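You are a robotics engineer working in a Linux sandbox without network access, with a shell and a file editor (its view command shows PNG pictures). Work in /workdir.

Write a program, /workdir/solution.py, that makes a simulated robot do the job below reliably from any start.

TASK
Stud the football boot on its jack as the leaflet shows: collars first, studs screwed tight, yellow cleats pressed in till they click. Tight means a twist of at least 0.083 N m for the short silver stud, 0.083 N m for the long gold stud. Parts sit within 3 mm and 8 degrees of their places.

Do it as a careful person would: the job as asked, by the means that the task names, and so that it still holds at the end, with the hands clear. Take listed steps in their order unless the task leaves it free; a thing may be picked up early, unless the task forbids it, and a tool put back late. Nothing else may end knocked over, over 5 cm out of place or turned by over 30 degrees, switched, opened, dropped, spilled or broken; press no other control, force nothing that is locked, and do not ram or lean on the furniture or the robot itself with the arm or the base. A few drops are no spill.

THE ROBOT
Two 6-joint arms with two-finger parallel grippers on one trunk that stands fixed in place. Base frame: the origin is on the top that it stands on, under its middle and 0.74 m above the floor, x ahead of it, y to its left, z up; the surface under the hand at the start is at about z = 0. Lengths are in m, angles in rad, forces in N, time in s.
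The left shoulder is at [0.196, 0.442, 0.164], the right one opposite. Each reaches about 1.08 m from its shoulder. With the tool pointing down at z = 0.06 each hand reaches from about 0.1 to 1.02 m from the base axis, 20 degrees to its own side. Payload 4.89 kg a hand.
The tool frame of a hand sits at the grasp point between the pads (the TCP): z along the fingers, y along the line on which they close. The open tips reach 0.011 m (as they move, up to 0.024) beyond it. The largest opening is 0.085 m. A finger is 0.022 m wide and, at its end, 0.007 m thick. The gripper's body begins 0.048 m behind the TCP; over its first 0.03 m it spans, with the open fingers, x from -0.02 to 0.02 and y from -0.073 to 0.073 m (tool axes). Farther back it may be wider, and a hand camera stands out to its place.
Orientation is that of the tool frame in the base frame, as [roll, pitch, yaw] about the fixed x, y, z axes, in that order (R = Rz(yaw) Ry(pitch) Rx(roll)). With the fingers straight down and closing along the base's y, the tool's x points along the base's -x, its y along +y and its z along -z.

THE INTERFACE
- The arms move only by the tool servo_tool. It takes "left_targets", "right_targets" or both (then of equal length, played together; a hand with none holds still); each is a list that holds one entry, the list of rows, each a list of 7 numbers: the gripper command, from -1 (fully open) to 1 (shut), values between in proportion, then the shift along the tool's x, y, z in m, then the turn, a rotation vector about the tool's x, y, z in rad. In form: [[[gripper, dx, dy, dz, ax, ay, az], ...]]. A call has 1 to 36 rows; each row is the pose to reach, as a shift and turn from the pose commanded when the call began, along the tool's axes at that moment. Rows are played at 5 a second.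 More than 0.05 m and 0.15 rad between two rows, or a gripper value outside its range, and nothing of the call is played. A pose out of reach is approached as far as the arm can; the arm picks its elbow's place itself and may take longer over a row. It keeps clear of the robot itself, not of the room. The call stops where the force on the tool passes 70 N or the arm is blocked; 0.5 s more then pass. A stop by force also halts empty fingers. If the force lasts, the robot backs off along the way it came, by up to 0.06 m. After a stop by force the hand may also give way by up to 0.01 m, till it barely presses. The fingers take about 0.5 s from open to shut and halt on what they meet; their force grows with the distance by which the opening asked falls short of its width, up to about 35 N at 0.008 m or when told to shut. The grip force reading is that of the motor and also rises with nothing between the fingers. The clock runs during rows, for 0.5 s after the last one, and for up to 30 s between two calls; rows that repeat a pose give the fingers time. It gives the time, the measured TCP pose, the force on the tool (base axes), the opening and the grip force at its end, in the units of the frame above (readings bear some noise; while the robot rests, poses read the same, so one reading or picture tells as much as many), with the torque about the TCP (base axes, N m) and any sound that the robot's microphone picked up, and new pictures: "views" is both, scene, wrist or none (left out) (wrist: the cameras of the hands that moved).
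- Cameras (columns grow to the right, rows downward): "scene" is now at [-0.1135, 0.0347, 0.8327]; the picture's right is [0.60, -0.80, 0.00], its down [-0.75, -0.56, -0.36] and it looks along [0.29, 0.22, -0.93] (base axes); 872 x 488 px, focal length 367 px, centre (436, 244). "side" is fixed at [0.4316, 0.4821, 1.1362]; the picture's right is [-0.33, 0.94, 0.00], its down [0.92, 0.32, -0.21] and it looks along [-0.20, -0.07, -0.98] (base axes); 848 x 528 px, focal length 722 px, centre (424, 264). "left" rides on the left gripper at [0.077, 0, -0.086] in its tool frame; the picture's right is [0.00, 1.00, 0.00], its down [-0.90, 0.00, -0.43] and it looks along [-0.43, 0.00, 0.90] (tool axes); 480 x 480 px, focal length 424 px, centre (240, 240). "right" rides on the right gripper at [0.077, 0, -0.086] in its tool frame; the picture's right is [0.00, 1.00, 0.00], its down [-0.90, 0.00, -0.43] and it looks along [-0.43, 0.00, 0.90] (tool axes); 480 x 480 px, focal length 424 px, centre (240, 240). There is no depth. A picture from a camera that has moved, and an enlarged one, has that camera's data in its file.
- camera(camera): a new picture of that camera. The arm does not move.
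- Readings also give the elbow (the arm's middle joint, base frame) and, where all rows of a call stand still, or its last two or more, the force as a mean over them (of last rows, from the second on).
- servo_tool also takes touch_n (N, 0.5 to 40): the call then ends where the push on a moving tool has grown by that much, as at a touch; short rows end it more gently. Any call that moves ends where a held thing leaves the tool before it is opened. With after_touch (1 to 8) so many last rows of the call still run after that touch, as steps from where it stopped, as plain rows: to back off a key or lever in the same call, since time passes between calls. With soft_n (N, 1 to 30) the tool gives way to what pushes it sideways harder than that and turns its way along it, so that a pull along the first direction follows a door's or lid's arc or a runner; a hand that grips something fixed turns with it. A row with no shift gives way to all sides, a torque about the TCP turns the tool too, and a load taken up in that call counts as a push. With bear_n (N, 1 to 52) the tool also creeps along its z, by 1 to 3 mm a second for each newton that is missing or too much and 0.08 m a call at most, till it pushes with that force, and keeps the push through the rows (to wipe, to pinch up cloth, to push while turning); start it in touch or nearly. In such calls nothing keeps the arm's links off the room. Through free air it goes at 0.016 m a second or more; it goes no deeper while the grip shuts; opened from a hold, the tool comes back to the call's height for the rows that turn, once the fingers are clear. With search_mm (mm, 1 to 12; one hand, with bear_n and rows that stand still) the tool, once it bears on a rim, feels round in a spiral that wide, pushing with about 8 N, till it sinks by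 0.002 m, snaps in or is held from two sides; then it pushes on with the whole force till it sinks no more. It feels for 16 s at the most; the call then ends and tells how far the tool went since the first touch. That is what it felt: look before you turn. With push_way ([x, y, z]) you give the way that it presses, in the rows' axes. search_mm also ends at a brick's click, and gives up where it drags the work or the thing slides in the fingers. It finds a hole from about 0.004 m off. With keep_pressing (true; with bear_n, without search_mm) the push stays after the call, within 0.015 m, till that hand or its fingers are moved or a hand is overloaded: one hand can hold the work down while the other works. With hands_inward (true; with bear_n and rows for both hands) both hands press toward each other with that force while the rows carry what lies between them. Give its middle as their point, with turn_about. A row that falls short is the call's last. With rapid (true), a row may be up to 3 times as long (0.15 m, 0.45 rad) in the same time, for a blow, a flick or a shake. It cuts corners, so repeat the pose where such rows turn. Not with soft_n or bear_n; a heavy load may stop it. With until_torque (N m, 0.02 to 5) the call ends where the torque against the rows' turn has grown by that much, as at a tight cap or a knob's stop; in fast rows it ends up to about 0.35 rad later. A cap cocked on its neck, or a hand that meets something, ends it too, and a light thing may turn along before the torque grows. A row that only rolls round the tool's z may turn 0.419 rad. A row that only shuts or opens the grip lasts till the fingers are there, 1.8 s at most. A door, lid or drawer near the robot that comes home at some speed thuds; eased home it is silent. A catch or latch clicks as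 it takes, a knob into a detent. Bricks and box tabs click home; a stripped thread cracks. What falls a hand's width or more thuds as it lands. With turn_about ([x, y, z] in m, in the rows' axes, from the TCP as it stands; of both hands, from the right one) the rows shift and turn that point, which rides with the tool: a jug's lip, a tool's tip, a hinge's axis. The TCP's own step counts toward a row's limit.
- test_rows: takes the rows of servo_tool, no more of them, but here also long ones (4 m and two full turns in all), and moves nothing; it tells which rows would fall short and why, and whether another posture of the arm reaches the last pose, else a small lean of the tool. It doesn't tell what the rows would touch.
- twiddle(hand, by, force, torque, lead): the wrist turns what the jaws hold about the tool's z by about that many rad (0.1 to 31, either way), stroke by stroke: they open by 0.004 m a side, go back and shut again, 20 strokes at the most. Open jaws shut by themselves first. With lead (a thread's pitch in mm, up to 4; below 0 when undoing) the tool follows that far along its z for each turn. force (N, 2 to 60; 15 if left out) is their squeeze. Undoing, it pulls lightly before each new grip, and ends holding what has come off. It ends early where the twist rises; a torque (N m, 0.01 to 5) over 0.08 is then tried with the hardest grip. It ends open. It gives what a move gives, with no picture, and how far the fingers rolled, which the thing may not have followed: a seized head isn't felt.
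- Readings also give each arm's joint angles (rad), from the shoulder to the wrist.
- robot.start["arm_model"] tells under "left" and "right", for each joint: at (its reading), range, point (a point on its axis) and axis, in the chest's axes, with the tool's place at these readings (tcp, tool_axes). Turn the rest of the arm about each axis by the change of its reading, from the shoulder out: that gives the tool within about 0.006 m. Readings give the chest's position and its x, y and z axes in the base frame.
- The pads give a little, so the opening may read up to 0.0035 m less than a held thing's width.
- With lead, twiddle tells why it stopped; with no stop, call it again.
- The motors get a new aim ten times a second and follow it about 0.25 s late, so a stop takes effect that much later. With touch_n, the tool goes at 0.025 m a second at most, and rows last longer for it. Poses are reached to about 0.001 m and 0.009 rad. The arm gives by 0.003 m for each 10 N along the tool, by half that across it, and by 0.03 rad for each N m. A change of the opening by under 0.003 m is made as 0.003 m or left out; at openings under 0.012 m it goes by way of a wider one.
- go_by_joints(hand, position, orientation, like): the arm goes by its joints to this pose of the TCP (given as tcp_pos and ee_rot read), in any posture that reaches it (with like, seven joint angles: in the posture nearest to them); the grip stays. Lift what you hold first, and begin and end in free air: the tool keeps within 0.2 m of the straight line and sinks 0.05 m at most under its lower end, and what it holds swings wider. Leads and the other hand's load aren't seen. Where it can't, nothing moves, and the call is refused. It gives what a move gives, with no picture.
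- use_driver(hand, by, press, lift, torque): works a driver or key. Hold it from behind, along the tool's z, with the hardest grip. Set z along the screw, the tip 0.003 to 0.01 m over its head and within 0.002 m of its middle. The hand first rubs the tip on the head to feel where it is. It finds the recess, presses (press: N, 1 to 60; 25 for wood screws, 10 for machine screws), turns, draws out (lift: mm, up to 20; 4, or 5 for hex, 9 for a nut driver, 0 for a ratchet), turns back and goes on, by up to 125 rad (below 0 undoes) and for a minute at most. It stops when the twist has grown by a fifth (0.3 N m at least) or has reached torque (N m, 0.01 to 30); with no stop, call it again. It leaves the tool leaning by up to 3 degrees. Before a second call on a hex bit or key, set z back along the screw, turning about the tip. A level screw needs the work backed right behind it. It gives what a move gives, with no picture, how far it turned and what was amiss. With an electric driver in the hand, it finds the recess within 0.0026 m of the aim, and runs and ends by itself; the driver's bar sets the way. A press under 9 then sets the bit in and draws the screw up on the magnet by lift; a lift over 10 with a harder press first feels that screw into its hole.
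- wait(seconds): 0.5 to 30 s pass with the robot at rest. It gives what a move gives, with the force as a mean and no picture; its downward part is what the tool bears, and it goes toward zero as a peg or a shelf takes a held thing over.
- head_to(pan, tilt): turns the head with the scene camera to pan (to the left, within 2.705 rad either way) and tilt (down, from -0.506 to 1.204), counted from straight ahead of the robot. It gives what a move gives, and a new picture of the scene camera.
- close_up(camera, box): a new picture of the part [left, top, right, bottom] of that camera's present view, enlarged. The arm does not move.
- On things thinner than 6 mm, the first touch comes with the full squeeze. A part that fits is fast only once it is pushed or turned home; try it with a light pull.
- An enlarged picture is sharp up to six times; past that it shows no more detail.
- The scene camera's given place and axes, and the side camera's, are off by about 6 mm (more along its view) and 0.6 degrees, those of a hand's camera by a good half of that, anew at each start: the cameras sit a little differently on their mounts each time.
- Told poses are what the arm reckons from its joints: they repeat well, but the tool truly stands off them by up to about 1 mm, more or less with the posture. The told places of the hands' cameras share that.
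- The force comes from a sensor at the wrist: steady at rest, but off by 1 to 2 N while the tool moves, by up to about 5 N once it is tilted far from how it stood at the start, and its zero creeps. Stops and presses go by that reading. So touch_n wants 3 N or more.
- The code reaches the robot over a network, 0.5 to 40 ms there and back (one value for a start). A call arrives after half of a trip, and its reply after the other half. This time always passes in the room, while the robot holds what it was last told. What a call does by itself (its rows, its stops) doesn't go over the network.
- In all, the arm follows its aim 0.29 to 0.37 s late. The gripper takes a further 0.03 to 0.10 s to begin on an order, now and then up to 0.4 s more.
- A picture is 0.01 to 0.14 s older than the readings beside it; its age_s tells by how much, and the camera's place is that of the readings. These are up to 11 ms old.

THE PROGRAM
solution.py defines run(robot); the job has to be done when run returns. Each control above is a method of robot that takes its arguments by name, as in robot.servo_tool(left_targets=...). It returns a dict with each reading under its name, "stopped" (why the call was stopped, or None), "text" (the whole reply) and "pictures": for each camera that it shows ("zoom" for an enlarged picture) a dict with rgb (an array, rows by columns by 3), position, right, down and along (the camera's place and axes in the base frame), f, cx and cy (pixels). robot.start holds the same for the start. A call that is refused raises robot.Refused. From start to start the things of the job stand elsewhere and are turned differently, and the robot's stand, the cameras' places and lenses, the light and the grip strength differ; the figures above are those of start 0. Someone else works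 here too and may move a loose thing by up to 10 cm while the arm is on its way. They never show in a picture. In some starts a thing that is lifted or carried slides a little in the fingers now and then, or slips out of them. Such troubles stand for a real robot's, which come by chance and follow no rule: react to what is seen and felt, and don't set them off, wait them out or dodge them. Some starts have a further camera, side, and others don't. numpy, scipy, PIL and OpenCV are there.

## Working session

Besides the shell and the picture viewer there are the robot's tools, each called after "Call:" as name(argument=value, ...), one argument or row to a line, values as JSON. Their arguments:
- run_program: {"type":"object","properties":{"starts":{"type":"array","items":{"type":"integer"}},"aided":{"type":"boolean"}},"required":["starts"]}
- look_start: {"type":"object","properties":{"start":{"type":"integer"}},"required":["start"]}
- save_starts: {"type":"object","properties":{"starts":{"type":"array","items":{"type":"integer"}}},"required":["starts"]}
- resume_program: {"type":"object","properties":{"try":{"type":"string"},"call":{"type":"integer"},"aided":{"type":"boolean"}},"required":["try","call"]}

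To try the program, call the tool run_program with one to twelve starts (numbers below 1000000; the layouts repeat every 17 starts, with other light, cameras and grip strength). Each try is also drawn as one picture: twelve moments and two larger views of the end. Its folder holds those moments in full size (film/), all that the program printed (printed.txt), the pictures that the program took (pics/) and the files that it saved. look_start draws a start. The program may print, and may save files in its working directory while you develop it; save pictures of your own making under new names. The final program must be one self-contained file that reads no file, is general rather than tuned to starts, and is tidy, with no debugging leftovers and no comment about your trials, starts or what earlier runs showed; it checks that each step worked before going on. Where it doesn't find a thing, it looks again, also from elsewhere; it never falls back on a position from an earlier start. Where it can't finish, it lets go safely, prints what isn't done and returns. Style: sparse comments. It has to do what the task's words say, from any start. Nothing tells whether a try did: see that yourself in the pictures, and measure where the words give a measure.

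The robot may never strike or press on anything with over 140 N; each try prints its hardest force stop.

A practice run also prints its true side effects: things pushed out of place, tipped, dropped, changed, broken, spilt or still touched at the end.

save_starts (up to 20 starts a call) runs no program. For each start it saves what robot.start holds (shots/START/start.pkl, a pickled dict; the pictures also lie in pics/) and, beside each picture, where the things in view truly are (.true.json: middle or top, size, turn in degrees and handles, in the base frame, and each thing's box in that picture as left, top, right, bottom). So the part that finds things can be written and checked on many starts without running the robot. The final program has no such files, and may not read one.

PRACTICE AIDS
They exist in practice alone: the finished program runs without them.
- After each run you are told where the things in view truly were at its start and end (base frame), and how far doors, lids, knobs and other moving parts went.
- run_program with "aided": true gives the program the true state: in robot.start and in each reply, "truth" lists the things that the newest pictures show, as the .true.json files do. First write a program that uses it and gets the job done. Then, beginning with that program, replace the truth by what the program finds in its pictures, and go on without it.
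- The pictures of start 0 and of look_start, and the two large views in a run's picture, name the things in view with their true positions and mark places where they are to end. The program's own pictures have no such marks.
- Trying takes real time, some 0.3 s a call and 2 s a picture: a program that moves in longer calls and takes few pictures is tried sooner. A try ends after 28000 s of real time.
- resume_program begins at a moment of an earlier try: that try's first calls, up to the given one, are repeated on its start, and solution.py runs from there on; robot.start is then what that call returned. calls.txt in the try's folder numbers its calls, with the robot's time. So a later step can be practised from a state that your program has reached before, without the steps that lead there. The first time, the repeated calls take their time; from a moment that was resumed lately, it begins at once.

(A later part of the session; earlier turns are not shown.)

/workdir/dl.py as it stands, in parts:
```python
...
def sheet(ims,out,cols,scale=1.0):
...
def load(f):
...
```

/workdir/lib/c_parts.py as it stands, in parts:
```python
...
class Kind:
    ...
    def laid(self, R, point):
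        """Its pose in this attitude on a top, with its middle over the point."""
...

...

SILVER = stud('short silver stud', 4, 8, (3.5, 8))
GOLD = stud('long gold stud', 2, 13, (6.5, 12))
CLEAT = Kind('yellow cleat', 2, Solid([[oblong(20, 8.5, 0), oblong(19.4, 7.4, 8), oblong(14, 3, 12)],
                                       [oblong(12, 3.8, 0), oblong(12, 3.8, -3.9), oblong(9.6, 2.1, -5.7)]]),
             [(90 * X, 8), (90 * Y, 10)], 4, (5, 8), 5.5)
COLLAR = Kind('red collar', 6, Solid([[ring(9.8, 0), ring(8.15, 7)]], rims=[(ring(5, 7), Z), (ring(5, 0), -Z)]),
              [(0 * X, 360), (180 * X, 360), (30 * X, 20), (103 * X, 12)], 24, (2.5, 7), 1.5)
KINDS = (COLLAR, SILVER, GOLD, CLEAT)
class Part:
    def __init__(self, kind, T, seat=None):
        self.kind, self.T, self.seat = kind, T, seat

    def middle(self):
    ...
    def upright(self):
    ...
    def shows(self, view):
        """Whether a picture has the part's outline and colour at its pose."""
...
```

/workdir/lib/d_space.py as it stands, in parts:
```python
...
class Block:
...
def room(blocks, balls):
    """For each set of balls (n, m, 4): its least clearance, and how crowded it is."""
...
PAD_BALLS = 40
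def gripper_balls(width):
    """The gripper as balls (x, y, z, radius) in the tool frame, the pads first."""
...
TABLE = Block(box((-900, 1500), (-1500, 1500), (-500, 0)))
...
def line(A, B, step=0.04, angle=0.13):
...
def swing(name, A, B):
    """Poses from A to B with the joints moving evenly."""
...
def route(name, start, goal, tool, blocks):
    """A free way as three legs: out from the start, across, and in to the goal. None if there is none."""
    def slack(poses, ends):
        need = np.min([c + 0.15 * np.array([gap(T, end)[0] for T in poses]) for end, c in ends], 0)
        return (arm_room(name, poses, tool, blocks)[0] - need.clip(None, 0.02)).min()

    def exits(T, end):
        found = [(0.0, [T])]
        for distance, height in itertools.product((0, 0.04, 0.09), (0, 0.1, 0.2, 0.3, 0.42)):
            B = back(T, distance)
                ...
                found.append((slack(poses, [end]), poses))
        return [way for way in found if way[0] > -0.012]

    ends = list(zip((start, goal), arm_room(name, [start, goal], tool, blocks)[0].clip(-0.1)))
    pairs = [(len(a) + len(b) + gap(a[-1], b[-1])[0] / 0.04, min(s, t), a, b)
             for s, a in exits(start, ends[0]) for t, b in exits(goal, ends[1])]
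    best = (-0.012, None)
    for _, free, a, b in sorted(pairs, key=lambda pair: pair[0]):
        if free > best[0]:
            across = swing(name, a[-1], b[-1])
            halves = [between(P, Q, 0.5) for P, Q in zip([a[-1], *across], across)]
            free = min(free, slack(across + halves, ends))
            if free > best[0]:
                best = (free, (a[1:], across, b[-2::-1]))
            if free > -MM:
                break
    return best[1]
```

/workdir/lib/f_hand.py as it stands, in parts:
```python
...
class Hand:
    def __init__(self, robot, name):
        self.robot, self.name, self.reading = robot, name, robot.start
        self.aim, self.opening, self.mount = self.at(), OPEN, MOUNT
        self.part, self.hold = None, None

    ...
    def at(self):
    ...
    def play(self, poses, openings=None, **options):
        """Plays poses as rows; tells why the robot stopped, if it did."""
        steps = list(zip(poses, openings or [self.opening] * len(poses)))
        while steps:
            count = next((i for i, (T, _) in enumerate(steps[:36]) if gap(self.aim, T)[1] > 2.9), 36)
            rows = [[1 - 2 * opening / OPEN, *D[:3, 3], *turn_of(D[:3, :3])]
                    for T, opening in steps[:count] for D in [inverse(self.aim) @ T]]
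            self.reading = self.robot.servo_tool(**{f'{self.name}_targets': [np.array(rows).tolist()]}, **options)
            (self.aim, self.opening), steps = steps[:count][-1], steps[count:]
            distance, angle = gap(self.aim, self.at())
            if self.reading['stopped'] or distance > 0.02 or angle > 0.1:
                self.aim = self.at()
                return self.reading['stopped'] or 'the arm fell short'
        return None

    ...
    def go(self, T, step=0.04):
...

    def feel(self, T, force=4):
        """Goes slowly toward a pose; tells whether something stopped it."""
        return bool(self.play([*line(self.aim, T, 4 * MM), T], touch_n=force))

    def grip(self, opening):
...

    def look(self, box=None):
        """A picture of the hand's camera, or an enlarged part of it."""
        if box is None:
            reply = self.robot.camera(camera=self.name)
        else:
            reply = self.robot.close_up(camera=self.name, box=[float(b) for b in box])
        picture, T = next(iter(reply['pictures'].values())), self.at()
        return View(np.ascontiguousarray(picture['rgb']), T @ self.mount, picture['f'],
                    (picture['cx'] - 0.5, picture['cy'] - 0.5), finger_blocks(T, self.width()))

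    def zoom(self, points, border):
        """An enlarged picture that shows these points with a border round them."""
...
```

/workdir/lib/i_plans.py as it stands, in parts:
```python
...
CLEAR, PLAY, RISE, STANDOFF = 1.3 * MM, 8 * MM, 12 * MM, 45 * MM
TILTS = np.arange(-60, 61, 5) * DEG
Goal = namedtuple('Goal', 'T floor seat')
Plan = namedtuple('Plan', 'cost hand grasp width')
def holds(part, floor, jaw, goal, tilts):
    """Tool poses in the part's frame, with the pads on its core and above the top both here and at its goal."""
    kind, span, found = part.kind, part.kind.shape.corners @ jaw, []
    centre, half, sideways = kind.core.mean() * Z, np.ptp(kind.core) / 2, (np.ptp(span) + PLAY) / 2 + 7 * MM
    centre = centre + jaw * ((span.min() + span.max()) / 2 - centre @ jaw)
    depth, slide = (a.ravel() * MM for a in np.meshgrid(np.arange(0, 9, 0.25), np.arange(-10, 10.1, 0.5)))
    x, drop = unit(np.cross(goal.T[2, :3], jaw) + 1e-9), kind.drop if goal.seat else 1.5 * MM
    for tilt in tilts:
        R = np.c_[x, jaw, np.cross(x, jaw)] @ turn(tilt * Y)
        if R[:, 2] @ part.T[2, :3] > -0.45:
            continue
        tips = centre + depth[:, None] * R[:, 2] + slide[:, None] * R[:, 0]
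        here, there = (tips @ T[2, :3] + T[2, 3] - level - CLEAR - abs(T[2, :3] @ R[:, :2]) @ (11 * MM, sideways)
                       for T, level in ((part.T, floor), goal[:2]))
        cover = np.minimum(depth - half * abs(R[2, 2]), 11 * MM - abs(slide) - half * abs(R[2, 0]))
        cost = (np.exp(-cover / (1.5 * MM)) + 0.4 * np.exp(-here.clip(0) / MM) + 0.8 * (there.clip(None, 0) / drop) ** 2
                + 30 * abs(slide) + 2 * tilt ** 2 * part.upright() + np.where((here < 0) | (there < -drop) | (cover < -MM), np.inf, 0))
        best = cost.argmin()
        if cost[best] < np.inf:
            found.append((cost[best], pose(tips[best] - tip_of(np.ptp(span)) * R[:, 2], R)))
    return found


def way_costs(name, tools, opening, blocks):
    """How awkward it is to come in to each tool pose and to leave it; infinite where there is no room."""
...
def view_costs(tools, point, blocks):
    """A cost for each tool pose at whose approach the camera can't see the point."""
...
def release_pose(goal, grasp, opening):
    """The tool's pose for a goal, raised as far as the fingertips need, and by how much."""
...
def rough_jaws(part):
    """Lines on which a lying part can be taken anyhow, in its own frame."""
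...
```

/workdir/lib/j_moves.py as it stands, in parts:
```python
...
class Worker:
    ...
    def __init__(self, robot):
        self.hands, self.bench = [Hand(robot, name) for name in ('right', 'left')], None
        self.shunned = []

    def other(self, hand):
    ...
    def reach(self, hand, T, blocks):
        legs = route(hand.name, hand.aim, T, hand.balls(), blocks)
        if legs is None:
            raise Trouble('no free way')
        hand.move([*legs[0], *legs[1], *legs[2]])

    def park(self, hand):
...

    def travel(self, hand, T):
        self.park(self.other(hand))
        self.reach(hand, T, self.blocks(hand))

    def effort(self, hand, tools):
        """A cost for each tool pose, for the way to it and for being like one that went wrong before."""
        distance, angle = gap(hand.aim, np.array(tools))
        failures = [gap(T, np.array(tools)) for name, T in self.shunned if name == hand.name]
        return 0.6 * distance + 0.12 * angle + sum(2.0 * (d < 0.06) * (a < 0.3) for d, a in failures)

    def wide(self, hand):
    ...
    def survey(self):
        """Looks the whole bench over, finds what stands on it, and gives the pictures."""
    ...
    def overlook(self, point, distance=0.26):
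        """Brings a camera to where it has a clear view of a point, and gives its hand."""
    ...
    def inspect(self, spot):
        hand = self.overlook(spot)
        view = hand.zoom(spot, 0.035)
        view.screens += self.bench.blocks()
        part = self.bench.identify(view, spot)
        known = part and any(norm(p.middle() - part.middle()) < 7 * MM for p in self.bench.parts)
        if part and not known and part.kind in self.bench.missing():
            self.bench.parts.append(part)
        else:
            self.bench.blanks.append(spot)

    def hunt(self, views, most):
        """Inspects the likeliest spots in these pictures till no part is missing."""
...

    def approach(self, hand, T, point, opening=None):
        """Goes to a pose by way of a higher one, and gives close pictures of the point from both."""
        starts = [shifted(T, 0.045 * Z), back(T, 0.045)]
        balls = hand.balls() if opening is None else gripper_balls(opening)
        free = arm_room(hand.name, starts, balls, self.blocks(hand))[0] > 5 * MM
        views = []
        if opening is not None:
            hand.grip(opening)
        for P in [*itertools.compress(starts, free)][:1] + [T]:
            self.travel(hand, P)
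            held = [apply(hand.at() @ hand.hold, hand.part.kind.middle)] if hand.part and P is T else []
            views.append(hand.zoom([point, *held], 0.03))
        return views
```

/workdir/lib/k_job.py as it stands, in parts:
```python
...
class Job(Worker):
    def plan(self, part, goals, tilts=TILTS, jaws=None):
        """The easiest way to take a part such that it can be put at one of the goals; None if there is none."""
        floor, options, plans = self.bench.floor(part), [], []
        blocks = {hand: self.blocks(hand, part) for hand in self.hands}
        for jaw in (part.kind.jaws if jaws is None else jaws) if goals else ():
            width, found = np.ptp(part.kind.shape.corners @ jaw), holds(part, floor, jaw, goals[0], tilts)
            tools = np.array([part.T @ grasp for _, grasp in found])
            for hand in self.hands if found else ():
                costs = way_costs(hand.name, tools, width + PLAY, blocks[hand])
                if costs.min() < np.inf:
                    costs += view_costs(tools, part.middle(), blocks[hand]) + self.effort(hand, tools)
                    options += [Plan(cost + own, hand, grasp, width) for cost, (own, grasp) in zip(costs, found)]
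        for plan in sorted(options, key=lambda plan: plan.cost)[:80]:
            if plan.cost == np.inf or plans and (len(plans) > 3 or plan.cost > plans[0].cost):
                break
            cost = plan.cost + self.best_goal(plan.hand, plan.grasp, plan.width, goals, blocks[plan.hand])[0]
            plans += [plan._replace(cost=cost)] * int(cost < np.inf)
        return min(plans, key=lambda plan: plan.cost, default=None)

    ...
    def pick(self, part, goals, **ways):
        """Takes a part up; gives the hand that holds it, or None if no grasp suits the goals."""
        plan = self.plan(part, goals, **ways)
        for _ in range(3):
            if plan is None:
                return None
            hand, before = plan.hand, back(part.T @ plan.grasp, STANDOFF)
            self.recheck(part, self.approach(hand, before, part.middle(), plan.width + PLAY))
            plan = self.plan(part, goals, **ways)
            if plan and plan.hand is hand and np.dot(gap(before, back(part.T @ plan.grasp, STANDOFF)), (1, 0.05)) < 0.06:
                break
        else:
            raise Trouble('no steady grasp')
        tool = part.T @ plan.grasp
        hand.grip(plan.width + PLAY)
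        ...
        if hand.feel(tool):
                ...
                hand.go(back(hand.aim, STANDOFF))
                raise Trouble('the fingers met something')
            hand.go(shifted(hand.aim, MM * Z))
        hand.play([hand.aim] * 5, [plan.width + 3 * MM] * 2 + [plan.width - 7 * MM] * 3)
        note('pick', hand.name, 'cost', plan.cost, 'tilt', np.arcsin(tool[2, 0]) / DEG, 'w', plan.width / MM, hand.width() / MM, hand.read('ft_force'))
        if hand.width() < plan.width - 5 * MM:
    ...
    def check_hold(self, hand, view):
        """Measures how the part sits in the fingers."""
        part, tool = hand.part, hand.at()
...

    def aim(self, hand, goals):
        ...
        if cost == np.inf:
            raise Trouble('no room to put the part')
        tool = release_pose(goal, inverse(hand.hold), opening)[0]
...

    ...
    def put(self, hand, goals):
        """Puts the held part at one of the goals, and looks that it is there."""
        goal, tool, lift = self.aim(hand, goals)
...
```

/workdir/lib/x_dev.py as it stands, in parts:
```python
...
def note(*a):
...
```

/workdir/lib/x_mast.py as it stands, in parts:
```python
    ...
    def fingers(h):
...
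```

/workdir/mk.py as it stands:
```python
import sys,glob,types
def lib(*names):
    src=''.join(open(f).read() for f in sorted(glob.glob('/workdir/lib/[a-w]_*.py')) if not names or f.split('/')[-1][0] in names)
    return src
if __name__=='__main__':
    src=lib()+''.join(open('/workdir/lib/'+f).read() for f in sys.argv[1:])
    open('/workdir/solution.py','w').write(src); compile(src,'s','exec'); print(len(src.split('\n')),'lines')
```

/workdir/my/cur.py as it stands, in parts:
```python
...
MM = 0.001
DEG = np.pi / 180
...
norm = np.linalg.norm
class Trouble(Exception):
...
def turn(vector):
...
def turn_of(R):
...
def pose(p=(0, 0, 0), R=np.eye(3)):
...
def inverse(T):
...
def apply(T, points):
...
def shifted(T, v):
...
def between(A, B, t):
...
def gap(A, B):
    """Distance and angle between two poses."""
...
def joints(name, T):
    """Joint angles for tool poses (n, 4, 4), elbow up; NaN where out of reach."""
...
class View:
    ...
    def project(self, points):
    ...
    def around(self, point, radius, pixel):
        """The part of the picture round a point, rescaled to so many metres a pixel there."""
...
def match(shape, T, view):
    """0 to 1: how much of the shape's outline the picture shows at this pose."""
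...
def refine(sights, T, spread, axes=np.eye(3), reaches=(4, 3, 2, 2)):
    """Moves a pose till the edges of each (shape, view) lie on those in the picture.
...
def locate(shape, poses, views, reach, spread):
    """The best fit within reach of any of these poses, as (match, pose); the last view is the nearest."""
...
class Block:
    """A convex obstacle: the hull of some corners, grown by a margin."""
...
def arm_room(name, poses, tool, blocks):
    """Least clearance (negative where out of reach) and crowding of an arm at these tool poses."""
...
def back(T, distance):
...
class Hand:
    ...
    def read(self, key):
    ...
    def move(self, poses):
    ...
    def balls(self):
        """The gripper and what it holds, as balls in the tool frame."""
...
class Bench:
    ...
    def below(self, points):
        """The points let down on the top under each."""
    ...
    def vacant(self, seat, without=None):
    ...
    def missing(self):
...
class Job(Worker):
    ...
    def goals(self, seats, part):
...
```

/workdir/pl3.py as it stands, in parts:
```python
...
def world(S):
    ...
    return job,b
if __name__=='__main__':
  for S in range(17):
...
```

View /workdir/start0/pics/000_scene.png

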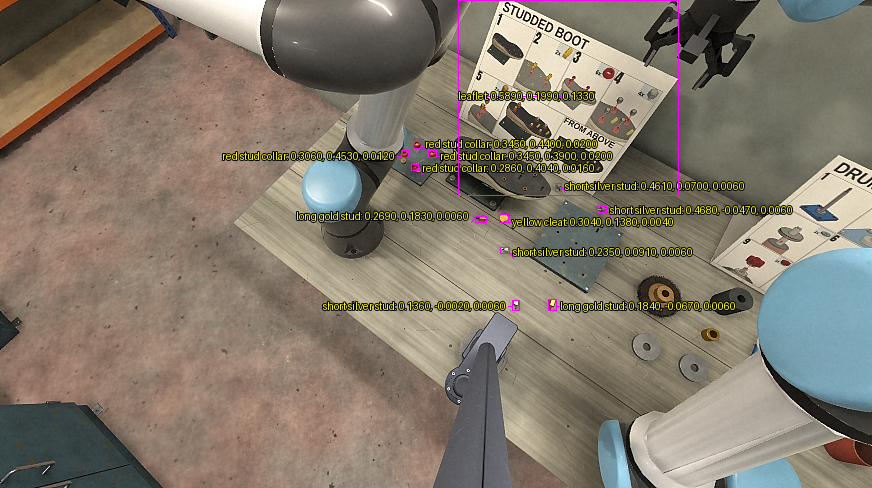

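```bash
cd /workdir && ls my | head -80; ls shots/0 shots/0/pics; python3 -c "
import cv2,numpy as np
ims=[]
for s in (0,3,7,12):
    im=cv2.imread(f'shots/{s}/pics/000_scene.png') if __import__('os').path.exists(f'shots/{s}/pics/000_scene.png') else None
    print(s, None if im is None else im.shape)
"; cat runs/019_start0/notes.txt; cat runs/019_start4/notes.txt
```

```text
a.png
b.png
ba.pkl
cur.py
cv.pkl
cz.pkl
fix.pkl
id.pkl
mounts.pkl
mounts0.pkl
scenes0.png
scenes1.png
scenes2.png
sole.npy
shots/0:
pics
start.pkl

shots/0/pics:
000_left.json
000_left.png
000_left.true.json
000_right.json
000_right.png
000_right.true.json
000_scene.json
000_scene.png
000_scene.true.json
000_side.json
000_side.png
000_side.true.json
0 (488, 872, 3)
3 (488, 872, 3)
7 (488, 872, 3)
12 (488, 872, 3)
109 missing [] 7
109 STATE found t 180.80
109 --- long gold stud [267.7,182.7,6.4]
109 no plan
109 --- yellow cleat [303.,138.5,4.3]
109 no plan
109 --- yellow cleat [416.9,97.8,4.3]
109 no plan
109 --- short silver stud [460.,70.,6.5]
109 no plan
109 --- short silver stud [233.6,91.4,6.5]
114 recheck short s 0.70 [0.7,-0.3,1.] 1.62
119 pick right cost 4.52 tilt 55.30 w 15.00 14.80 [-0.9,0.2,0.9]
124 hold 0.78 [-0.4,-0.,0.6] [-1.4,-0.,-8.] 14.80
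124 seat 0.93 [0.5,0.6,-0.1]
104 missing [] 7
104 STATE found t 158.50
104 --- yellow cleat [470.5,-33.2,4.3]
104 no plan
104 --- short silver stud [308.8,-42.3,6.5]
109 recheck short s 0.66 [-0.8,0.5,-0.1] 1.59
114 pick right cost 5.04 tilt -30.47 w 15.00 8.50 [0.9,1.2,8.]
116 TROUBLE the fingers shut on nothing
116 --- short silver stud [243.3,53.3,6.5]
116 no plan
116 --- long gold stud [190.1,81.7,6.5]
116 no plan
116 --- short silver stud [255.5,-210.9,6.5]
116 no plan
116 --- yellow cleat [584.1,-267.,4.2]
116 no plan
116 --- long gold stud [530.4,-226.1,6.5]
116 no plan
116 --- short silver stud [551.8,-177.1,6.5]
116 no plan
116 STATE staged t 186.20
116 --- red collar [395.3,340.,19.5]
122 recheck red col 0.90 [-0.6,-0.2,1.6] 1.77
127 pick left cost 3.72 tilt -0.66 w 19.60 17.60 [-0.2,-0.1,0.3]
132 hold 0.88 [-1.2,0.,2.3] [-0.2,-0.1,0.] 17.60
132 seat 0.95 [0.3,-0.4,-0.8]
134 put lift 0.00 False [0.1,-0.5,0.3] [-0.6,0.8,3.2] tilt 0.09
137 recheck red col 0.92 [0.2,0.6,1.8] 1.37
137 --- red collar [395.2,290.,19.5]
142 recheck red col 0.93 [0.,0.4,1.1] 1.76
147 pick left cost 3.97 tilt -0.75 w 19.60 17.30 [0.3,0.2,0.6]
149 TROUBLE stopped in row 9 (left hand): the held thing left the tool; the commanded pose is now the measured one
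```

```bash
cd /workdir && python3 -c "
from dl import *
ims=[]
for s in (0,3,7,12):
    d=load(f'01[56]_start{s}')
    print(s,[(e['tag'],e['hand']) for e in d['log'] if e['box'] is None][:4], len(d['log']))
import json
print(json.load(open('shots/0/pics/000_scene.true.json')))
" | cut -c1-3000; ls runs/002_start4/pics | head -30
```

```text
0 [('finger', 'right'), ('survey', 'right'), ('survey', 'right'), ('survey', 'right')] 32
3 [('finger', 'right'), ('survey', 'right'), ('survey', 'right'), ('survey', 'right')] 32
7 [('finger', 'right'), ('survey', 'right'), ('survey', 'right'), ('survey', 'right')] 32
12 [('finger', 'right'), ('survey', 'right'), ('survey', 'right'), ('survey', 'right')] 32
{'time_s': 0.0, 'things': [{'name': 'red stud collar', 'centre': [0.286, 0.404, 0.016], 'size': [0.02, 0.019, 0.007], 'yaw': -81.0, 'tilt': 30, 'foot_top_z': [0.007, 0.025], 'box': [411, 164, 418, 170]}, {'name': 'red stud collar', 'centre': [0.306, 0.453, 0.012], 'size': [0.02, 0.019, 0.007], 'yaw': -93.0, 'tilt': 0, 'foot_top_z': [0.008, 0.015], 'box': [401, 150, 408, 157]}, {'name': 'red stud collar', 'centre': [0.285, 0.49, 0.02], 'size': [0.02, 0.019, 0.007], 'yaw': -90.0, 'tilt': 0, 'foot_top_z': [0.016, 0.023]}, {'name': 'red stud collar', 'centre': [0.345, 0.39, 0.02], 'size': [0.02, 0.019, 0.007], 'yaw': -90.0, 'tilt': 0, 'foot_top_z': [0.016, 0.023], 'box': [428, 150, 436, 157]}, {'name': 'red stud collar', 'centre': [0.345, 0.44, 0.02], 'size': [0.02, 0.019, 0.007], 'yaw': -90.0, 'tilt': 0, 'foot_top_z': [0.016, 0.023], 'box': [413, 141, 421, 148]}, {'name': 'red stud collar', 'centre': [0.345, 0.49, 0.02], 'size': [0.02, 0.019, 0.007], 'yaw': -90.0, 'tilt': 0, 'foot_top_z': [0.016, 0.023]}, {'name': 'short silver stud', 'centre': [0.235, 0.091, 0.006], 'size': [0.013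, 0.015, 0.022], 'yaw': 105.0, 'tilt': 90, 'foot_top_z': [0.0, 0.013], 'box': [500, 247, 509, 253]}, {'name': 'short silver stud', 'centre': [0.136, -0.002, 0.006], 'size': [0.013, 0.015, 0.022], 'yaw': -148.0, 'tilt': 90, 'foot_top_z': [0.0, 0.013], 'box': [512, 300, 519, 310]}, {'name': 'short silver stud', 'centre': [0.468, -0.047, 0.006], 'size': [0.013, 0.015, 0.022], 'yaw': 132.0, 'tilt': 90, 'foot_top_z': [0.0, 0.013], 'box': [597, 206, 606, 212]}, {'name': 'short silver stud', 'centre': [0.461, 0.07, 0.006], 'size': [0.013, 0.015, 0.022], 'yaw': -128.0, 'tilt': 90, 'foot_top_z': [0.0, 0.013], 'box': [555, 183, 561, 191]}, {'name': 'long gold stud', 'centre': [0.184, -0.067, 0.006], 'size': [0.013, 0.015, 0.027], 'yaw': 13.0, 'tilt': 90, 'foot_top_z': [0.0, 0.013], 'box': [548, 299, 556, 310]}, {'name': 'long gold stud', 'centre': [0.269, 0.183, 0.006], 'size': [0.013, 0.015, 0.027], 'yaw': -58.0, 'tilt': 90, 'foot_top_z': [0.0, 0.013], 'box': [475, 216, 486, 222]}, {'name': 'yellow cleat', 'centre': [0.304, 0.138, 0.004], 'size': [0.008, 0.02, 0.018], 'yaw': -119.0, 'tilt': 91, 'foot_top_z': [0.0, 0.009], 'box': [499, 214, 508, 222]}, {'name': 'yellow cleat', 'centre': [0.418, 0.098, 0.004], 'size': [0.008, 0.02, 0.018], 'yaw': -178.0, 'tilt': 91, 'foot_top_z': [0.0, 0.009]}, {'name': 'leaflet', 'centre': [0.589, 0.199, 0.133], 'size': [0.42, 0.193, 0.265], 'yaw': -90.0, 'tilt': 0, 'foot_top_z': [0.0, 0.265], 'box': [458, 0, 678, 195]}]}
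000_left.json
000_left.png
000_right.json
000_right.png
000_scene.json
000_scene.png
000_side.json
000_side.png
001_zoom.json
001_zoom.png
002_zoom.json
002_zoom.png
003_zoom.json
003_zoom.png
004_zoom.json
004_zoom.png
005_zoom.json
005_zoom.png
006_zoom.json
006_zoom.png
007_zoom.json
007_zoom.png
008_zoom.json
008_zoom.png
```

```bash
cd /workdir && python3 -c "
from dl import *
ims=[]
for s in (0,3,7,12):
    d=load(f'01[56]_start{s}')
    L=[e for e in d['log'] if e['box'] is None]
    # pick view that sees most of leaflet
    import json
    c=[x for x in d['truth'] if x['name']=='leaflet']
    c=np.array(c[0]['centre']) if c else np.array([.58,.2,.13])
    e=min(L,key=lambda e:norm(e['v'].project(c)-240)); ims.append(e['v'].rgb)
sheet(ims,'a.png',4,0.8)
im=cv2.imread('start0/pics/000_scene.png')[0:200,450:690]; cv2.imwrite('my/b.png',cv2.resize(cv2.imread('shots/0/pics/000_scene.png')[0:200,450:690],None,fx=4,fy=4,interpolation=cv2.INTER_CUBIC))
"
```

```text
(no output)
```

View /workdir/my/b.png

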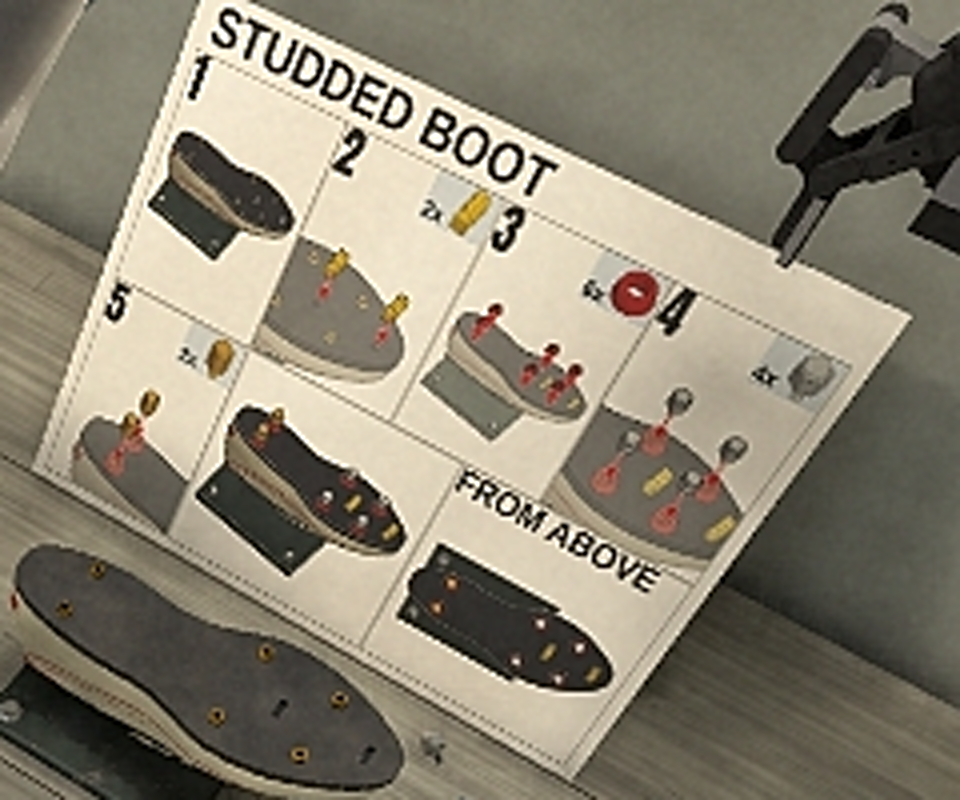

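```bash
cd /workdir && python3 - <<'EOF'
import re
def sub(f,a,b):
    s=open(f).read(); assert s.count(a)==1,(f,a,s.count(a)); open(f,'w').write(s.replace(a,b))
sub('lib/d_space.py','''        if free > best[0]:
            across = swing(name, a[-1], b[-1])
            halves = [between(P, Q, 0.5) for P, Q in zip([a[-1], *across], across)]
            free = min(free, slack(across + halves, ends))
            if free > best[0]:
                best = (free, (a[1:], across, b[-2::-1]))
            if free > -MM:
                break
    return best[1]''','''        for across in (swing(name, a[-1], b[-1]), line(a[-1], b[-1])) if free > best[0] else ():
            halves = [between(P, Q, 0.5) for P, Q in zip([a[-1], *across], across)]
            least = min(free, slack(across + halves, ends))
            if least > best[0] and not (abs(np.diff(joints(name, [a[-1], *across]), axis=0)) > 0.4).any():
                best = (least, [*a[1:], *across, *b[-2::-1]])
            if best[0] > -MM:
                return best[1]
    return best[1]''')
sub('lib/d_space.py','''"""A free way as three legs: out from the start, across, and in to the goal. None if there is none."""''','''"""A free way out from the start, across, and in to the goal. None if there is none."""''')
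sub('lib/j_moves.py','''        legs = route(hand.name, hand.aim, T, hand.balls(), blocks)
        if legs is None:
            raise Trouble('no free way')
        hand.move([*legs[0], *legs[1], *legs[2]])''','''        poses = route(hand.name, hand.aim, T, hand.balls(), blocks)
        if poses is None:
            raise Trouble('no free way')
        hand.move(poses)''')
sub('lib/c_parts.py',"4, 8, (3.5, 8))","4, 8, (5.5, 7.5))")
sub('lib/c_parts.py',"2, 13, (6.5, 12))","2, 13, (8, 12))")
sub('lib/c_parts.py',"4, (5, 8), 5.5)","4, (6.5, 8), 5)")
sub('lib/c_parts.py',"24, (2.5, 7), 1.5)","24, (4.5, 7), 1.5)")
sub('lib/i_plans.py','''        cost = (np.exp(-cover / (1.5 * MM)) + 0.4 * np.exp(-here.clip(0) / MM) + 0.8 * (there.clip(None, 0) / drop) ** 2
                + 30 * abs(slide) + 2 * tilt ** 2 * part.upright() + np.where((here < 0) | (there < -drop) | (cover < -MM), np.inf, 0))
''','''        cost = (2 * np.exp(-cover / (3 * MM)) + 0.2 * np.exp(-here.clip(0) / MM) + (there.clip(None, 0) / drop) ** 2
                + 30 * abs(slide) + 2 * tilt ** 2 * part.upright())
        cost[(here < 0) | (there < -drop) | (cover < MM)] = np.inf
''')
sub('lib/i_plans.py',"TILTS = np.arange(-60, 61, 5) * DEG","TILTS = np.arange(-40, 71, 5) * DEG")
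sub('lib/i_plans.py',"part.T[2, :3] > -0.45","part.T[2, :3] > -0.3")
EOF
cat > pl4.py <<'EOF'
exec(open('pl3.py').read().split("if __name__")[0])
job,b=world(0)
for kind,rest in ((CLEAT,X),(CLEAT,Y),(SILVER,X),(GOLD,X)):
    part=Part(kind,kind.laid(turn(90*DEG*rest),np.array([.2,-.1,0]))); goals=job.goals(b.stands,part)
    print(kind.name)
    for jaw in kind.jaws:
        H=holds(part,0,jaw,goals[0],TILTS)
        w=np.ptp(kind.shape.corners@jaw)
        if H: print('  ',jaw.round(1),[(round(np.arcsin((part.T@g)[2,0])/DEG),round(float(c),1),round(release_pose(goals[0],g,w+PLAY)[1]/MM,1), round(float(room([TABLE],np.c_[apply(part.T@g,gripper_balls(w+PLAY)[:,:3]),gripper_balls(w+PLAY)[:,3]][None,PAD_BALLS:].repeat(2,1))[0][0]/MM))) for c,g in H])
EOF
python3 pl4.py 2>&1 | sed 's/np.float64//g'
```

```text
yellow cleat
   [1. 0. 0.] [(65, 2.4, (4.1), 4), (70, 2.0, (2.8), -6)]
   [-1.  0.  0.] [(-70, 2.0, (2.8), -48), (-65, 2.4, (4.1), -36)]
yellow cleat
   [0. 1. 0.] [(50, 2.0, (3.6), 8), (55, 1.9, (3.3), 7), (60, 1.7, (3.6), 7), (65, 1.5, (3.1), 4), (70, 1.2, (2.6), -6)]
   [-0. -1.  0.] [(-70, 1.2, (2.6), -48), (-65, 1.5, (3.1), -36), (-60, 1.7, (3.6), -24), (-55, 1.9, (3.3), -12), (-50, 2.0, (3.6), 0), (-45, 2.0, (3.4), 8), (-40, 2.0, (3.7), 8), (-35, 1.8, (2.8), 8), (-30, 1.6, (2.5), 8), (-25, 1.3, (2.0), 8), (-20, 1.1, (1.3), 8)]
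short silver stud
   [1. 0. 0.] [(50, 2.6, (7.0), 8), (55, 2.4, (6.6), 7), (60, 2.1, (6.4), 7), (65, 1.8, (5.8), 4), (70, 1.5, (4.6), -6)]
   [-1.  0.  0.] [(-70, 1.5, (4.6), -48), (-65, 1.8, (5.8), -36), (-60, 2.1, (6.4), -24), (-55, 2.4, (6.6), -12), (-50, 2.6, (7.0), 0), (-25, 2.6, (7.1), 8), (-20, 2.1, (5.6), 8)]
long gold stud
   [1. 0. 0.] [(50, 2.0, (5.8), 8), (55, 1.8, (5.0), 7), (60, 1.6, (4.0), 7), (65, 1.4, (2.9), 4), (70, 1.2, (1.8), -6)]
   [-1.  0.  0.] [(-70, 1.2, (1.8), -48), (-65, 1.4, (2.9), -36), (-60, 1.6, (4.0), -24), (-55, 1.8, (5.0), -12), (-50, 2.0, (5.8), 0), (-45, 2.2, (6.1), 8), (-40, 2.3, (6.4), 8), (-35, 2.4, (6.6), 8), (-30, 2.3, (6.3), 8), (-25, 2.1, (4.7), 8), (-20, 1.8, (3.6), 8)]
```

```bash
cd /workdir && python3 - <<'EOF'
def sub(f,a,b):
    s=open(f).read(); assert s.count(a)==1,(f,a,s.count(a)); open(f,'w').write(s.replace(a,b))
sub('lib/c_parts.py',"4, (6.5, 8), 5)","4, (7, 8), 5)")
sub('lib/i_plans.py',"TILTS = np.arange(-40, 71, 5) * DEG","TILTS = np.arange(-50, 31, 5) * DEG")
sub('lib/c_parts.py',"self.kind, self.T, self.seat = kind, T, seat","self.kind, self.T, self.seat, self.fast = kind, T, seat, False")
sub('lib/f_hand.py','''            self.reading = self.robot.servo_tool(**{f'{self.name}_targets': [np.array(rows).tolist()]}, **options)
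''','''            try:
                self.reading = self.robot.servo_tool(**{f'{self.name}_targets': [np.array(rows).tolist()]}, **options)
            except self.robot.Refused as refusal:
                raise Trouble(str(refusal)) from refusal
''')
s=open('lib/j_moves.py').read()
s=s[:s.index('    def approach(')].rstrip()+'\n'
s=s.replace('''        if part and not known and part.kind in self.bench.missing():
            self.bench.parts.append(part)
        else:
            self.bench.blanks.append(spot)
''','''        if part and not known and part.kind in self.bench.missing():
            self.bench.parts.append(part)
            note('found', part.kind.name[:7], part.middle() / MM, 'lean', np.arccos(part.T[2, 2]) / DEG, bool(part.seat))
        else:
            self.bench.blanks.append(spot)
''').replace("sum(2.0 * (d < 0.06) * (a < 0.3)","sum(2.0 * (d < 0.03) * (a < 0.3)")
open('lib/j_moves.py','w').write(s)
EOF
rm lib/k_job.py
cat > lib/k_carry.py <<'EOF'


# ---------------------------------------------------------------- carrying

class Carrier(Worker):
    def goals(self, seats, part):
        return [Goal(T, T[2, 3], seat) for seat in seats if part.kind in seat.kinds and self.bench.vacant(seat, part)
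                for T in seat.poses()]

    def best_goal(self, hand, grasp, width, goals, blocks):
        tools = np.array([goal.T @ grasp for goal in goals])
        tools[:, 2, 3] += release_pose(goals[0], grasp, width + PLAY)[1]
        costs = way_costs(hand.name, tools, width + PLAY, blocks) + self.effort(hand, tools, 0.5)
        costs += [goal.cost for goal in goals]
        return costs.min(), goals[costs.argmin()]

    def plan(self, part, goals, limit=np.inf, tilts=TILTS, jaws=None):
        """The easiest way to take a part such that it can be put at one of the goals; None if there is none."""
        floor, options, plans = self.bench.floor(part), [], []
        blocks = {hand: self.blocks(hand, part) for hand in self.hands}
        for jaw in (part.kind.jaws if jaws is None else jaws) if goals else ():
            width, found = np.ptp(part.kind.shape.corners @ jaw), holds(part, floor, jaw, goals[0], tilts)
            tools = np.array([part.T @ grasp for _, grasp in found])
            for hand in self.hands if found else ():
                costs = way_costs(hand.name, tools, width + PLAY, blocks[hand])
                if costs.min() < np.inf:
                    costs += view_costs(tools, part.middle(), blocks[hand]) + self.effort(hand, tools)
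                    options += [Plan(cost + own, hand, grasp, width) for cost, (own, grasp) in zip(costs, found)]
        for plan in sorted(options, key=lambda plan: plan.cost)[:80]:
            if plan.cost >= limit or plans and (len(plans) > 3 or plan.cost > plans[0].cost):
                break
            cost = plan.cost + self.best_goal(plan.hand, plan.grasp, plan.width, goals, blocks[plan.hand])[0]
            plans += [plan._replace(cost=cost)] * int(cost < limit)
        return min(plans, key=lambda plan: plan.cost, default=None)

    def places(self, part, R, onward):
        """Free places to lay a part in this attitude, from which it is easily taken on to one of the onward goals."""
        bench, kind = self.bench, part.kind
        grid = np.r_[-0.2, -0.15, -0.065:0.07:0.043, 0.15, 0.2]
        points = bench.below(apply(bench.holder, np.array([(x, y, 0.02) for x in grid for y in grid])))
        balls = np.c_[points + 0.03 * Z, np.full(len(points), 0.026)][:, None].repeat(PAD_BALLS + 1, 1)
        free = (room(bench.blocks(part), balls)[0] > 0) & (points[:, 0] > 0.12) & (points[:, 2] < 0.02)
        free &= [all(norm(seat.T[:3, 3] - p) > 0.015 for seat in bench.stands) for p in points]
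        laid = [(kind.laid(turn(yaw * DEG * Z) @ R, p), p[2]) for p in points[free] for yaw in range(0, 360, 30)]
        poses, costs = np.array([T for T, _ in laid]), np.full(len(laid), np.inf)
        for hand in self.hands if laid and onward else ():
            blocks, options = self.blocks(hand, part), []
            for jaw in kind.jaws[:len(kind.jaws) // 2 + 1:max(len(kind.jaws) // 4, 1)]:
                width = np.ptp(kind.shape.corners @ jaw)
                options += [(own + self.best_goal(hand, grasp, width, onward, blocks)[0], grasp, width)
                            for own, grasp in holds(Part(kind, poses[0]), laid[0][1], jaw, onward[0], TILTS[::-1])]
            for own, grasp, width in sorted(options, key=lambda option: option[0])[:3]:
                costs = np.minimum(costs, own + way_costs(hand.name, poses @ grasp, width + PLAY, blocks))
        return [Goal(*laid[i], None, costs[i] - costs.min()) for i in costs.argsort()[:40] if costs[i] < np.inf]

    def lose(self, part, reason):
        """Forgets a part that isn't where it was taken to be."""
        self.bench.parts.remove(part)
        self.lost.append(part.middle())
        raise Trouble(f'a {part.kind.name} {reason}')

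    def recheck(self, hand, part):
        """Measures a part anew in a close picture."""
        view = hand.zoom(part.middle(), 0.03)
        view.screens += self.bench.blocks(part)
        spins = (0,) if part.kind is COLLAR else range(-30, 30, 10) if part.seat and part.kind is not CLEAT else (0, -8, 8)
        poses = [pose(part.T[:3, 3], turn(spin * DEG * Z) @ part.T[:3, :3]) for spin in spins]
        lean = 0.15 if part.kind is COLLAR else 0.04
        quality, T = locate(part.kind.shape, poses, [view], 0.005, [2 * MM, 2 * MM, 0, lean, lean, 0.1])
        note('recheck', part.kind.name[:7], quality, (T[:3, 3] - part.T[:3, 3]) / MM, gap(T, part.T)[1] / DEG)
        part.T = T
        if not part.shows(view):
            self.lose(part, 'is not where it should be')

    def pick(self, part, goals, **ways):
        """Takes a part up; gives the hand that holds it, or None if no grasp suits the goals."""
        plan = self.plan(part, goals, **ways)
        for _ in range(4):
            if plan is None:
                return None
            hand, before = plan.hand, back(part.T @ plan.grasp, STANDOFF)
            self.travel(hand, before, plan.width + PLAY)
            self.recheck(hand, part)
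            plan = self.plan(part, goals, **ways)
            if plan and plan.hand is hand and np.dot(gap(before, back(part.T @ plan.grasp, STANDOFF)), (1, 0.05)) < 0.03:
                break
        else:
            raise Trouble('no steady grasp')
        tool = part.T @ plan.grasp
        self.travel(hand, back(tool, STANDOFF), plan.width + PLAY)
        self.trying = (hand.name, tool)
        if hand.feel(tool, 0.018):
            if gap(hand.at(), tool)[0] > 3 * MM:
                hand.go(back(hand.aim, STANDOFF))
                raise Trouble('the fingers met something')
            hand.go(shifted(hand.aim, MM * Z))
        hand.clasp(plan.width)
        note('pick', hand.name, 'cost', plan.cost, 'tilt', np.arcsin(tool[2, 0]) / DEG, 'w', plan.width / MM, hand.width() / MM, hand.read('ft_force'))
        if hand.empty():
            hand.grip(plan.width + PLAY)
            hand.go(back(hand.aim, STANDOFF))
            raise Trouble('the fingers shut on nothing')
        hand.part, hand.hold, hand.source = part, inverse(hand.at()) @ part.T, Goal(part.T, self.bench.floor(part), part.seat, 0)
        hand.hold[1, 3], part.seat, self.trying = inverse(plan.grasp)[1, 3], None, None
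        hand.go(shifted(hand.aim, RISE * Z), 6 * MM)
        return hand

    def check_hold(self, hand, view):
        """Measures how the part sits in the fingers."""
        part, tool = hand.part, hand.at()
        held, shape, fits = tool @ hand.hold, part.kind.shape, []
        near = view.around(apply(held, part.kind.middle), 0.028, 0.2 * MM)
        spins = (0, -15, 15, 30) if part.kind in (SILVER, GOLD) else (0,)
        for spin, slide in itertools.product(spins, (0, -2, 2, -4, 4)):
            T = shifted(held, slide * MM * near.T[:3, 1]) @ pose(R=turn(spin * DEG * Z))
            T = refine([(shape, near)], T, [MM, 0.5 * MM, MM, 0.03, 0.08, 0.03], tool[:3, :3], (8, 5, 3, 2))
            fits.append((match(shape, T, near) - np.dot(gap(T @ pose(R=turn(-spin * DEG * Z)), held), (10, 0.1)), T))
        part.T = max(fits, key=lambda fit: fit[0])[1]
        hold = inverse(tool) @ part.T
        note('hold', match(shape, part.T, near), (hold - hand.hold)[:3, 3] / MM, turn_of(hold[:3, :3] @ hand.hold[:3, :3].T) / DEG, hand.width() / MM)
        hand.hold = hold

    def find_seat(self, hand, seat, views):
        """How far a seat is from where it was taken to be."""
        for view in views:
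            view.screens.append(Block(hand.part.kind.shape.corners, view.T @ inverse(hand.mount) @ hand.hold))
        quality, T = locate(seat.mark, [seat.T], views, 0.003, [1.5 * MM, 1.5 * MM, MM, 0, 0, 0])
        note('seat', quality, (T[:3, 3] - seat.T[:3, 3]) / MM)
        return (T[:3, 3] - seat.T[:3, 3]) * (quality > 0.5)

    def aim(self, hand, goals):
        """Brings the held part over the best goal; gives that, the tool's pose for it and how far this is raised."""
        part, opening = hand.part, hand.width() + PLAY
        for _ in range(3):
            cost, goal = self.best_goal(hand, inverse(hand.hold), hand.width(), goals, self.blocks(hand))
            if cost == np.inf:
                break
            first = release_pose(goal, inverse(hand.hold), opening)[0]
            seat, near, views = goal.seat and (goal.seat.below or goal.seat), back(shifted(first, RISE * Z), STANDOFF), []
            highs = [shifted(near, 0.045 * Z), back(near, 0.045)] * bool(seat)
            for T in [T for T in highs if arm_room(hand.name, [T], hand.balls(), self.blocks(hand))[0] > 5 * MM][:1]:
                self.travel(hand, T)
                views.append(hand.zoom(seat.T[:3, 3], 0.03))
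            self.travel(hand, near)
            views.append(hand.zoom([(seat or goal).T[:3, 3], apply(near @ hand.hold, part.kind.middle)], 0.025))
            self.check_hold(hand, views[-1])
            shift = self.find_seat(hand, seat, views) if seat else np.zeros(3)
            spins = [shifted(goal.T, shift) @ pose(R=turn(spin * DEG * Z)) for spin in range(-40, 41, 2)
                     if spin == 0 or part.kind is not CLEAT]
            goal = goal._replace(T=min(spins, key=lambda T: gap(T, part.T)[1]), floor=goal.floor + shift[2])
            tool, lift = release_pose(goal, inverse(hand.hold), opening)
            if gap(tool, first)[1] < 0.1:
                self.trying = (hand.name, first)
                return goal, tool, lift
        raise Trouble('no room to put the part')

    def release(self, hand, T, seat):
        part = hand.part
        part.T, part.seat, hand.part = T, seat, None
        hand.play([hand.aim] * 3, [hand.width() + PLAY] * 3)
        hand.go(back(hand.aim, STANDOFF), 0.015)
        return part

    def put(self, hand, goals):
        """Puts the held part at one of the goals, and looks that it is there."""
        goal, tool, lift = self.aim(hand, goals)
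        hand.go(shifted(tool, RISE * Z), 0.02)
        touched = hand.feel(shifted(tool, min(lift - 0.5 * MM, 0) * Z))
        note('put', 'lift', lift / MM, touched, (hand.at() - tool)[:3, 3] / MM, hand.read('ft_force'), 'tilt', np.arcsin(tool[2, 0]) / DEG, goal.T[:3, 3] / MM)
        part = self.release(hand, goal.T, goal.seat)
        if goal.seat:
            self.recheck(hand, part)
        else:
            self.bench.parts.remove(part)
            self.lost.append(part.middle())
        self.trying = None
EOF
cat > lib/l_job.py <<'EOF'


# ----------------------------------------------------------------- the job

class Job(Carrier):
    def search(self):
        """Looks for missing parts: where they were last, round there, and then everywhere."""
        while self.lost and self.bench.missing():
            spot = self.bench.below(self.lost.pop()) + 6 * MM * Z
            self.inspect(spot)
            if self.bench.missing():
                self.hunt([self.wide(self.overlook(spot, 0.36))], 4)
        if self.bench.missing():
            self.hunt(self.survey(), 30)

    def move_on(self, part, goals):
        """Takes a loose part to one of the goals, or else lays it such that this can be done next."""
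        R = part.T[:3, :3]
        if part.kind is COLLAR and not part.upright():
            goals = self.places(part, turn(30 * DEG * X), goals) if R[2, 2] > -0.7 else None
        hand = goals and self.pick(part, goals, limit=LIMIT)
        if not hand:
            goals = self.places(part, R, goals)
            note('relay', len(goals))
            hand = self.pick(part, goals) or self.pick(part, goals, jaws=rough_jaws(part))
        if not hand:
            raise Trouble(f'a {part.kind.name} is out of reach')
        self.put(hand, goals)
LIMIT = 8
EOF
python3 - <<'EOF'
def sub(f,a,b):
    s=open(f).read(); assert s.count(a)==1,(f,a,s.count(a)); open(f,'w').write(s.replace(a,b))
import os; os.chdir('/workdir')
sub('lib/i_plans.py',"'T floor seat')","'T floor seat cost', defaults=[0])")
sub('lib/j_moves.py',"        self.shunned = []\n","        self.lost, self.shunned, self.trying = [], [], None\n")
sub('lib/j_moves.py','''    def travel(self, hand, T):
        self.park(self.other(hand))
        self.reach(hand, T, self.blocks(hand))
''','''    def travel(self, hand, T, opening=None):
        self.park(self.other(hand))
        if opening is not None and abs(opening - hand.opening) > MM:
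            hand.grip(opening)
        self.reach(hand, T, self.blocks(hand))
''')
sub('lib/j_moves.py','def effort(self, hand, tools):','def effort(self, hand, tools, haste=1.0):')
sub('lib/j_moves.py','return 0.6 * distance + 0.12 * angle + sum','return haste * (0.6 * distance + 0.12 * angle) + sum')
sub('lib/f_hand.py','''    def feel(self, T, force=4):
        """Goes slowly toward a pose; tells whether something stopped it."""
        return bool(self.play([*line(self.aim, T, 4 * MM), T], touch_n=force))
''','''    def feel(self, T, last=None):
        """Goes to a pose, slowly all or the last part of the way; tells whether something stopped it."""
        if last:
            self.go(back(T, last))
        stopped = self.play([*line(self.aim, T, 4 * MM), T], touch_n=4)
        if self.part and self.empty():
            raise Trouble('the part slipped out')
        return bool(stopped)
''')
sub('lib/f_hand.py','''    def look(self, box=None):''','''    def clasp(self, width):
        self.play([self.aim] * 5, [width + 3 * MM] * 2 + [width - 7.5 * MM] * 3)

    def empty(self):
        return self.width() < self.opening + 2 * MM

    def look(self, box=None):''')
sub('lib/f_hand.py',"self.part, self.hold = None, None","self.part = self.hold = self.source = None")
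EOF
cat > pl4.py <<'EOF'
exec(open('pl3.py').read().split("if __name__")[0])
for S in map(int,sys.argv[1:]):
    job,b=world(S); seen=set()
    for part in b.parts:
        if part.kind is COLLAR or part.seat: continue
        goals=job.goals(b.stands,part); t=time.time(); p=job.plan(part,goals); t1=time.time()
        s=f'{S} {part.kind.name[:6]} direct {p and round(p.cost,1)} {t1-t:.1f}s'
        if part.kind not in seen:
            seen.add(part.kind)
            P=job.places(part,part.T[:3,:3],goals); t2=time.time(); q=job.plan(part,P); t3=time.time()
            s+=f' places {len(P)} {t2-t1:.1f}s first {q and (round(q.cost,1),q.hand.name[0],round(np.arcsin((part.T@q.grasp)[2,0])/DEG))} {t3-t2:.1f}s'
            if q:
                g=job.best_goal(q.hand,q.grasp,q.width,P,job.blocks(q.hand,part))[1]; T0=part.T; part.T=g.T; r=job.plan(part,goals)
                s+=f' at {(apply(inverse(b.holder),g.T[:3,3])/MM).round()} then {r and (round(r.cost,1),r.hand.name[0],round(np.arcsin((part.T@r.grasp)[2,0])/DEG))}'; part.T=T0
        print(s.replace('np.float64',''))
EOF
python3 pl4.py 0 4 9
```

```text
0 short  direct None 0.0s places 6 7.7s first ((3.5), 'l', 0) 0.1s at [-65. -22.  22.] then ((4.7), 'r', 70)
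0 short  direct None 0.0s
0 short  direct None 0.0s
0 short  direct None 0.0s
0 long g direct 5.1 0.5s places 5 8.0s first ((3.3), 'r', 0) 0.1s at [-67. -20.  22.] then ((4.5), 'r', 65)
0 long g direct None 0.0s
0 yellow direct None 0.0s places 3 5.1s first ((5.0), 'l', -40) 0.1s at [21. 24. 20.] then ((5.6), 'l', 70)
0 yellow direct None 0.0s
4 short  direct 6.5 0.2s places 20 7.8s first ((3.5), 'r', 0) 0.2s at [-22. -65.  22.] then ((4.6), 'r', 70)
4 short  direct 5.6 0.7s
4 short  direct None 0.1s
4 short  direct None 0.0s
4 long g direct None 0.0s places 10 8.0s first ((3.5), 'r', 0) 0.1s at [ 20. -19.  22.] then ((4.4), 'r', 65)
4 long g direct None 0.0s
4 yellow direct None 0.0s places 15 3.3s first ((3.7), 'r', 0) 0.1s at [-67. -20.  20.] then ((5.1), 'r', 70)
4 yellow direct None 0.0s
9 short  direct None 0.0s places 6 4.3s first None 0.1s
9 short  direct None 0.0s
9 short  direct 6.1 0.1s
9 short  direct 6.7 0.1s
9 long g direct None 0.0s places 7 5.0s first ((3.3), 'r', 0) 0.1s at [-23. -20.  22.] then ((4.5), 'r', 65)
9 long g direct 5.6 0.1s
9 yellow direct None 0.0s places 30 3.1s first ((4.2), 'r', 0) 0.1s at [ 20. -19.  20.] then ((5.5), 'r', 70)
9 yellow direct None 0.0s
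```

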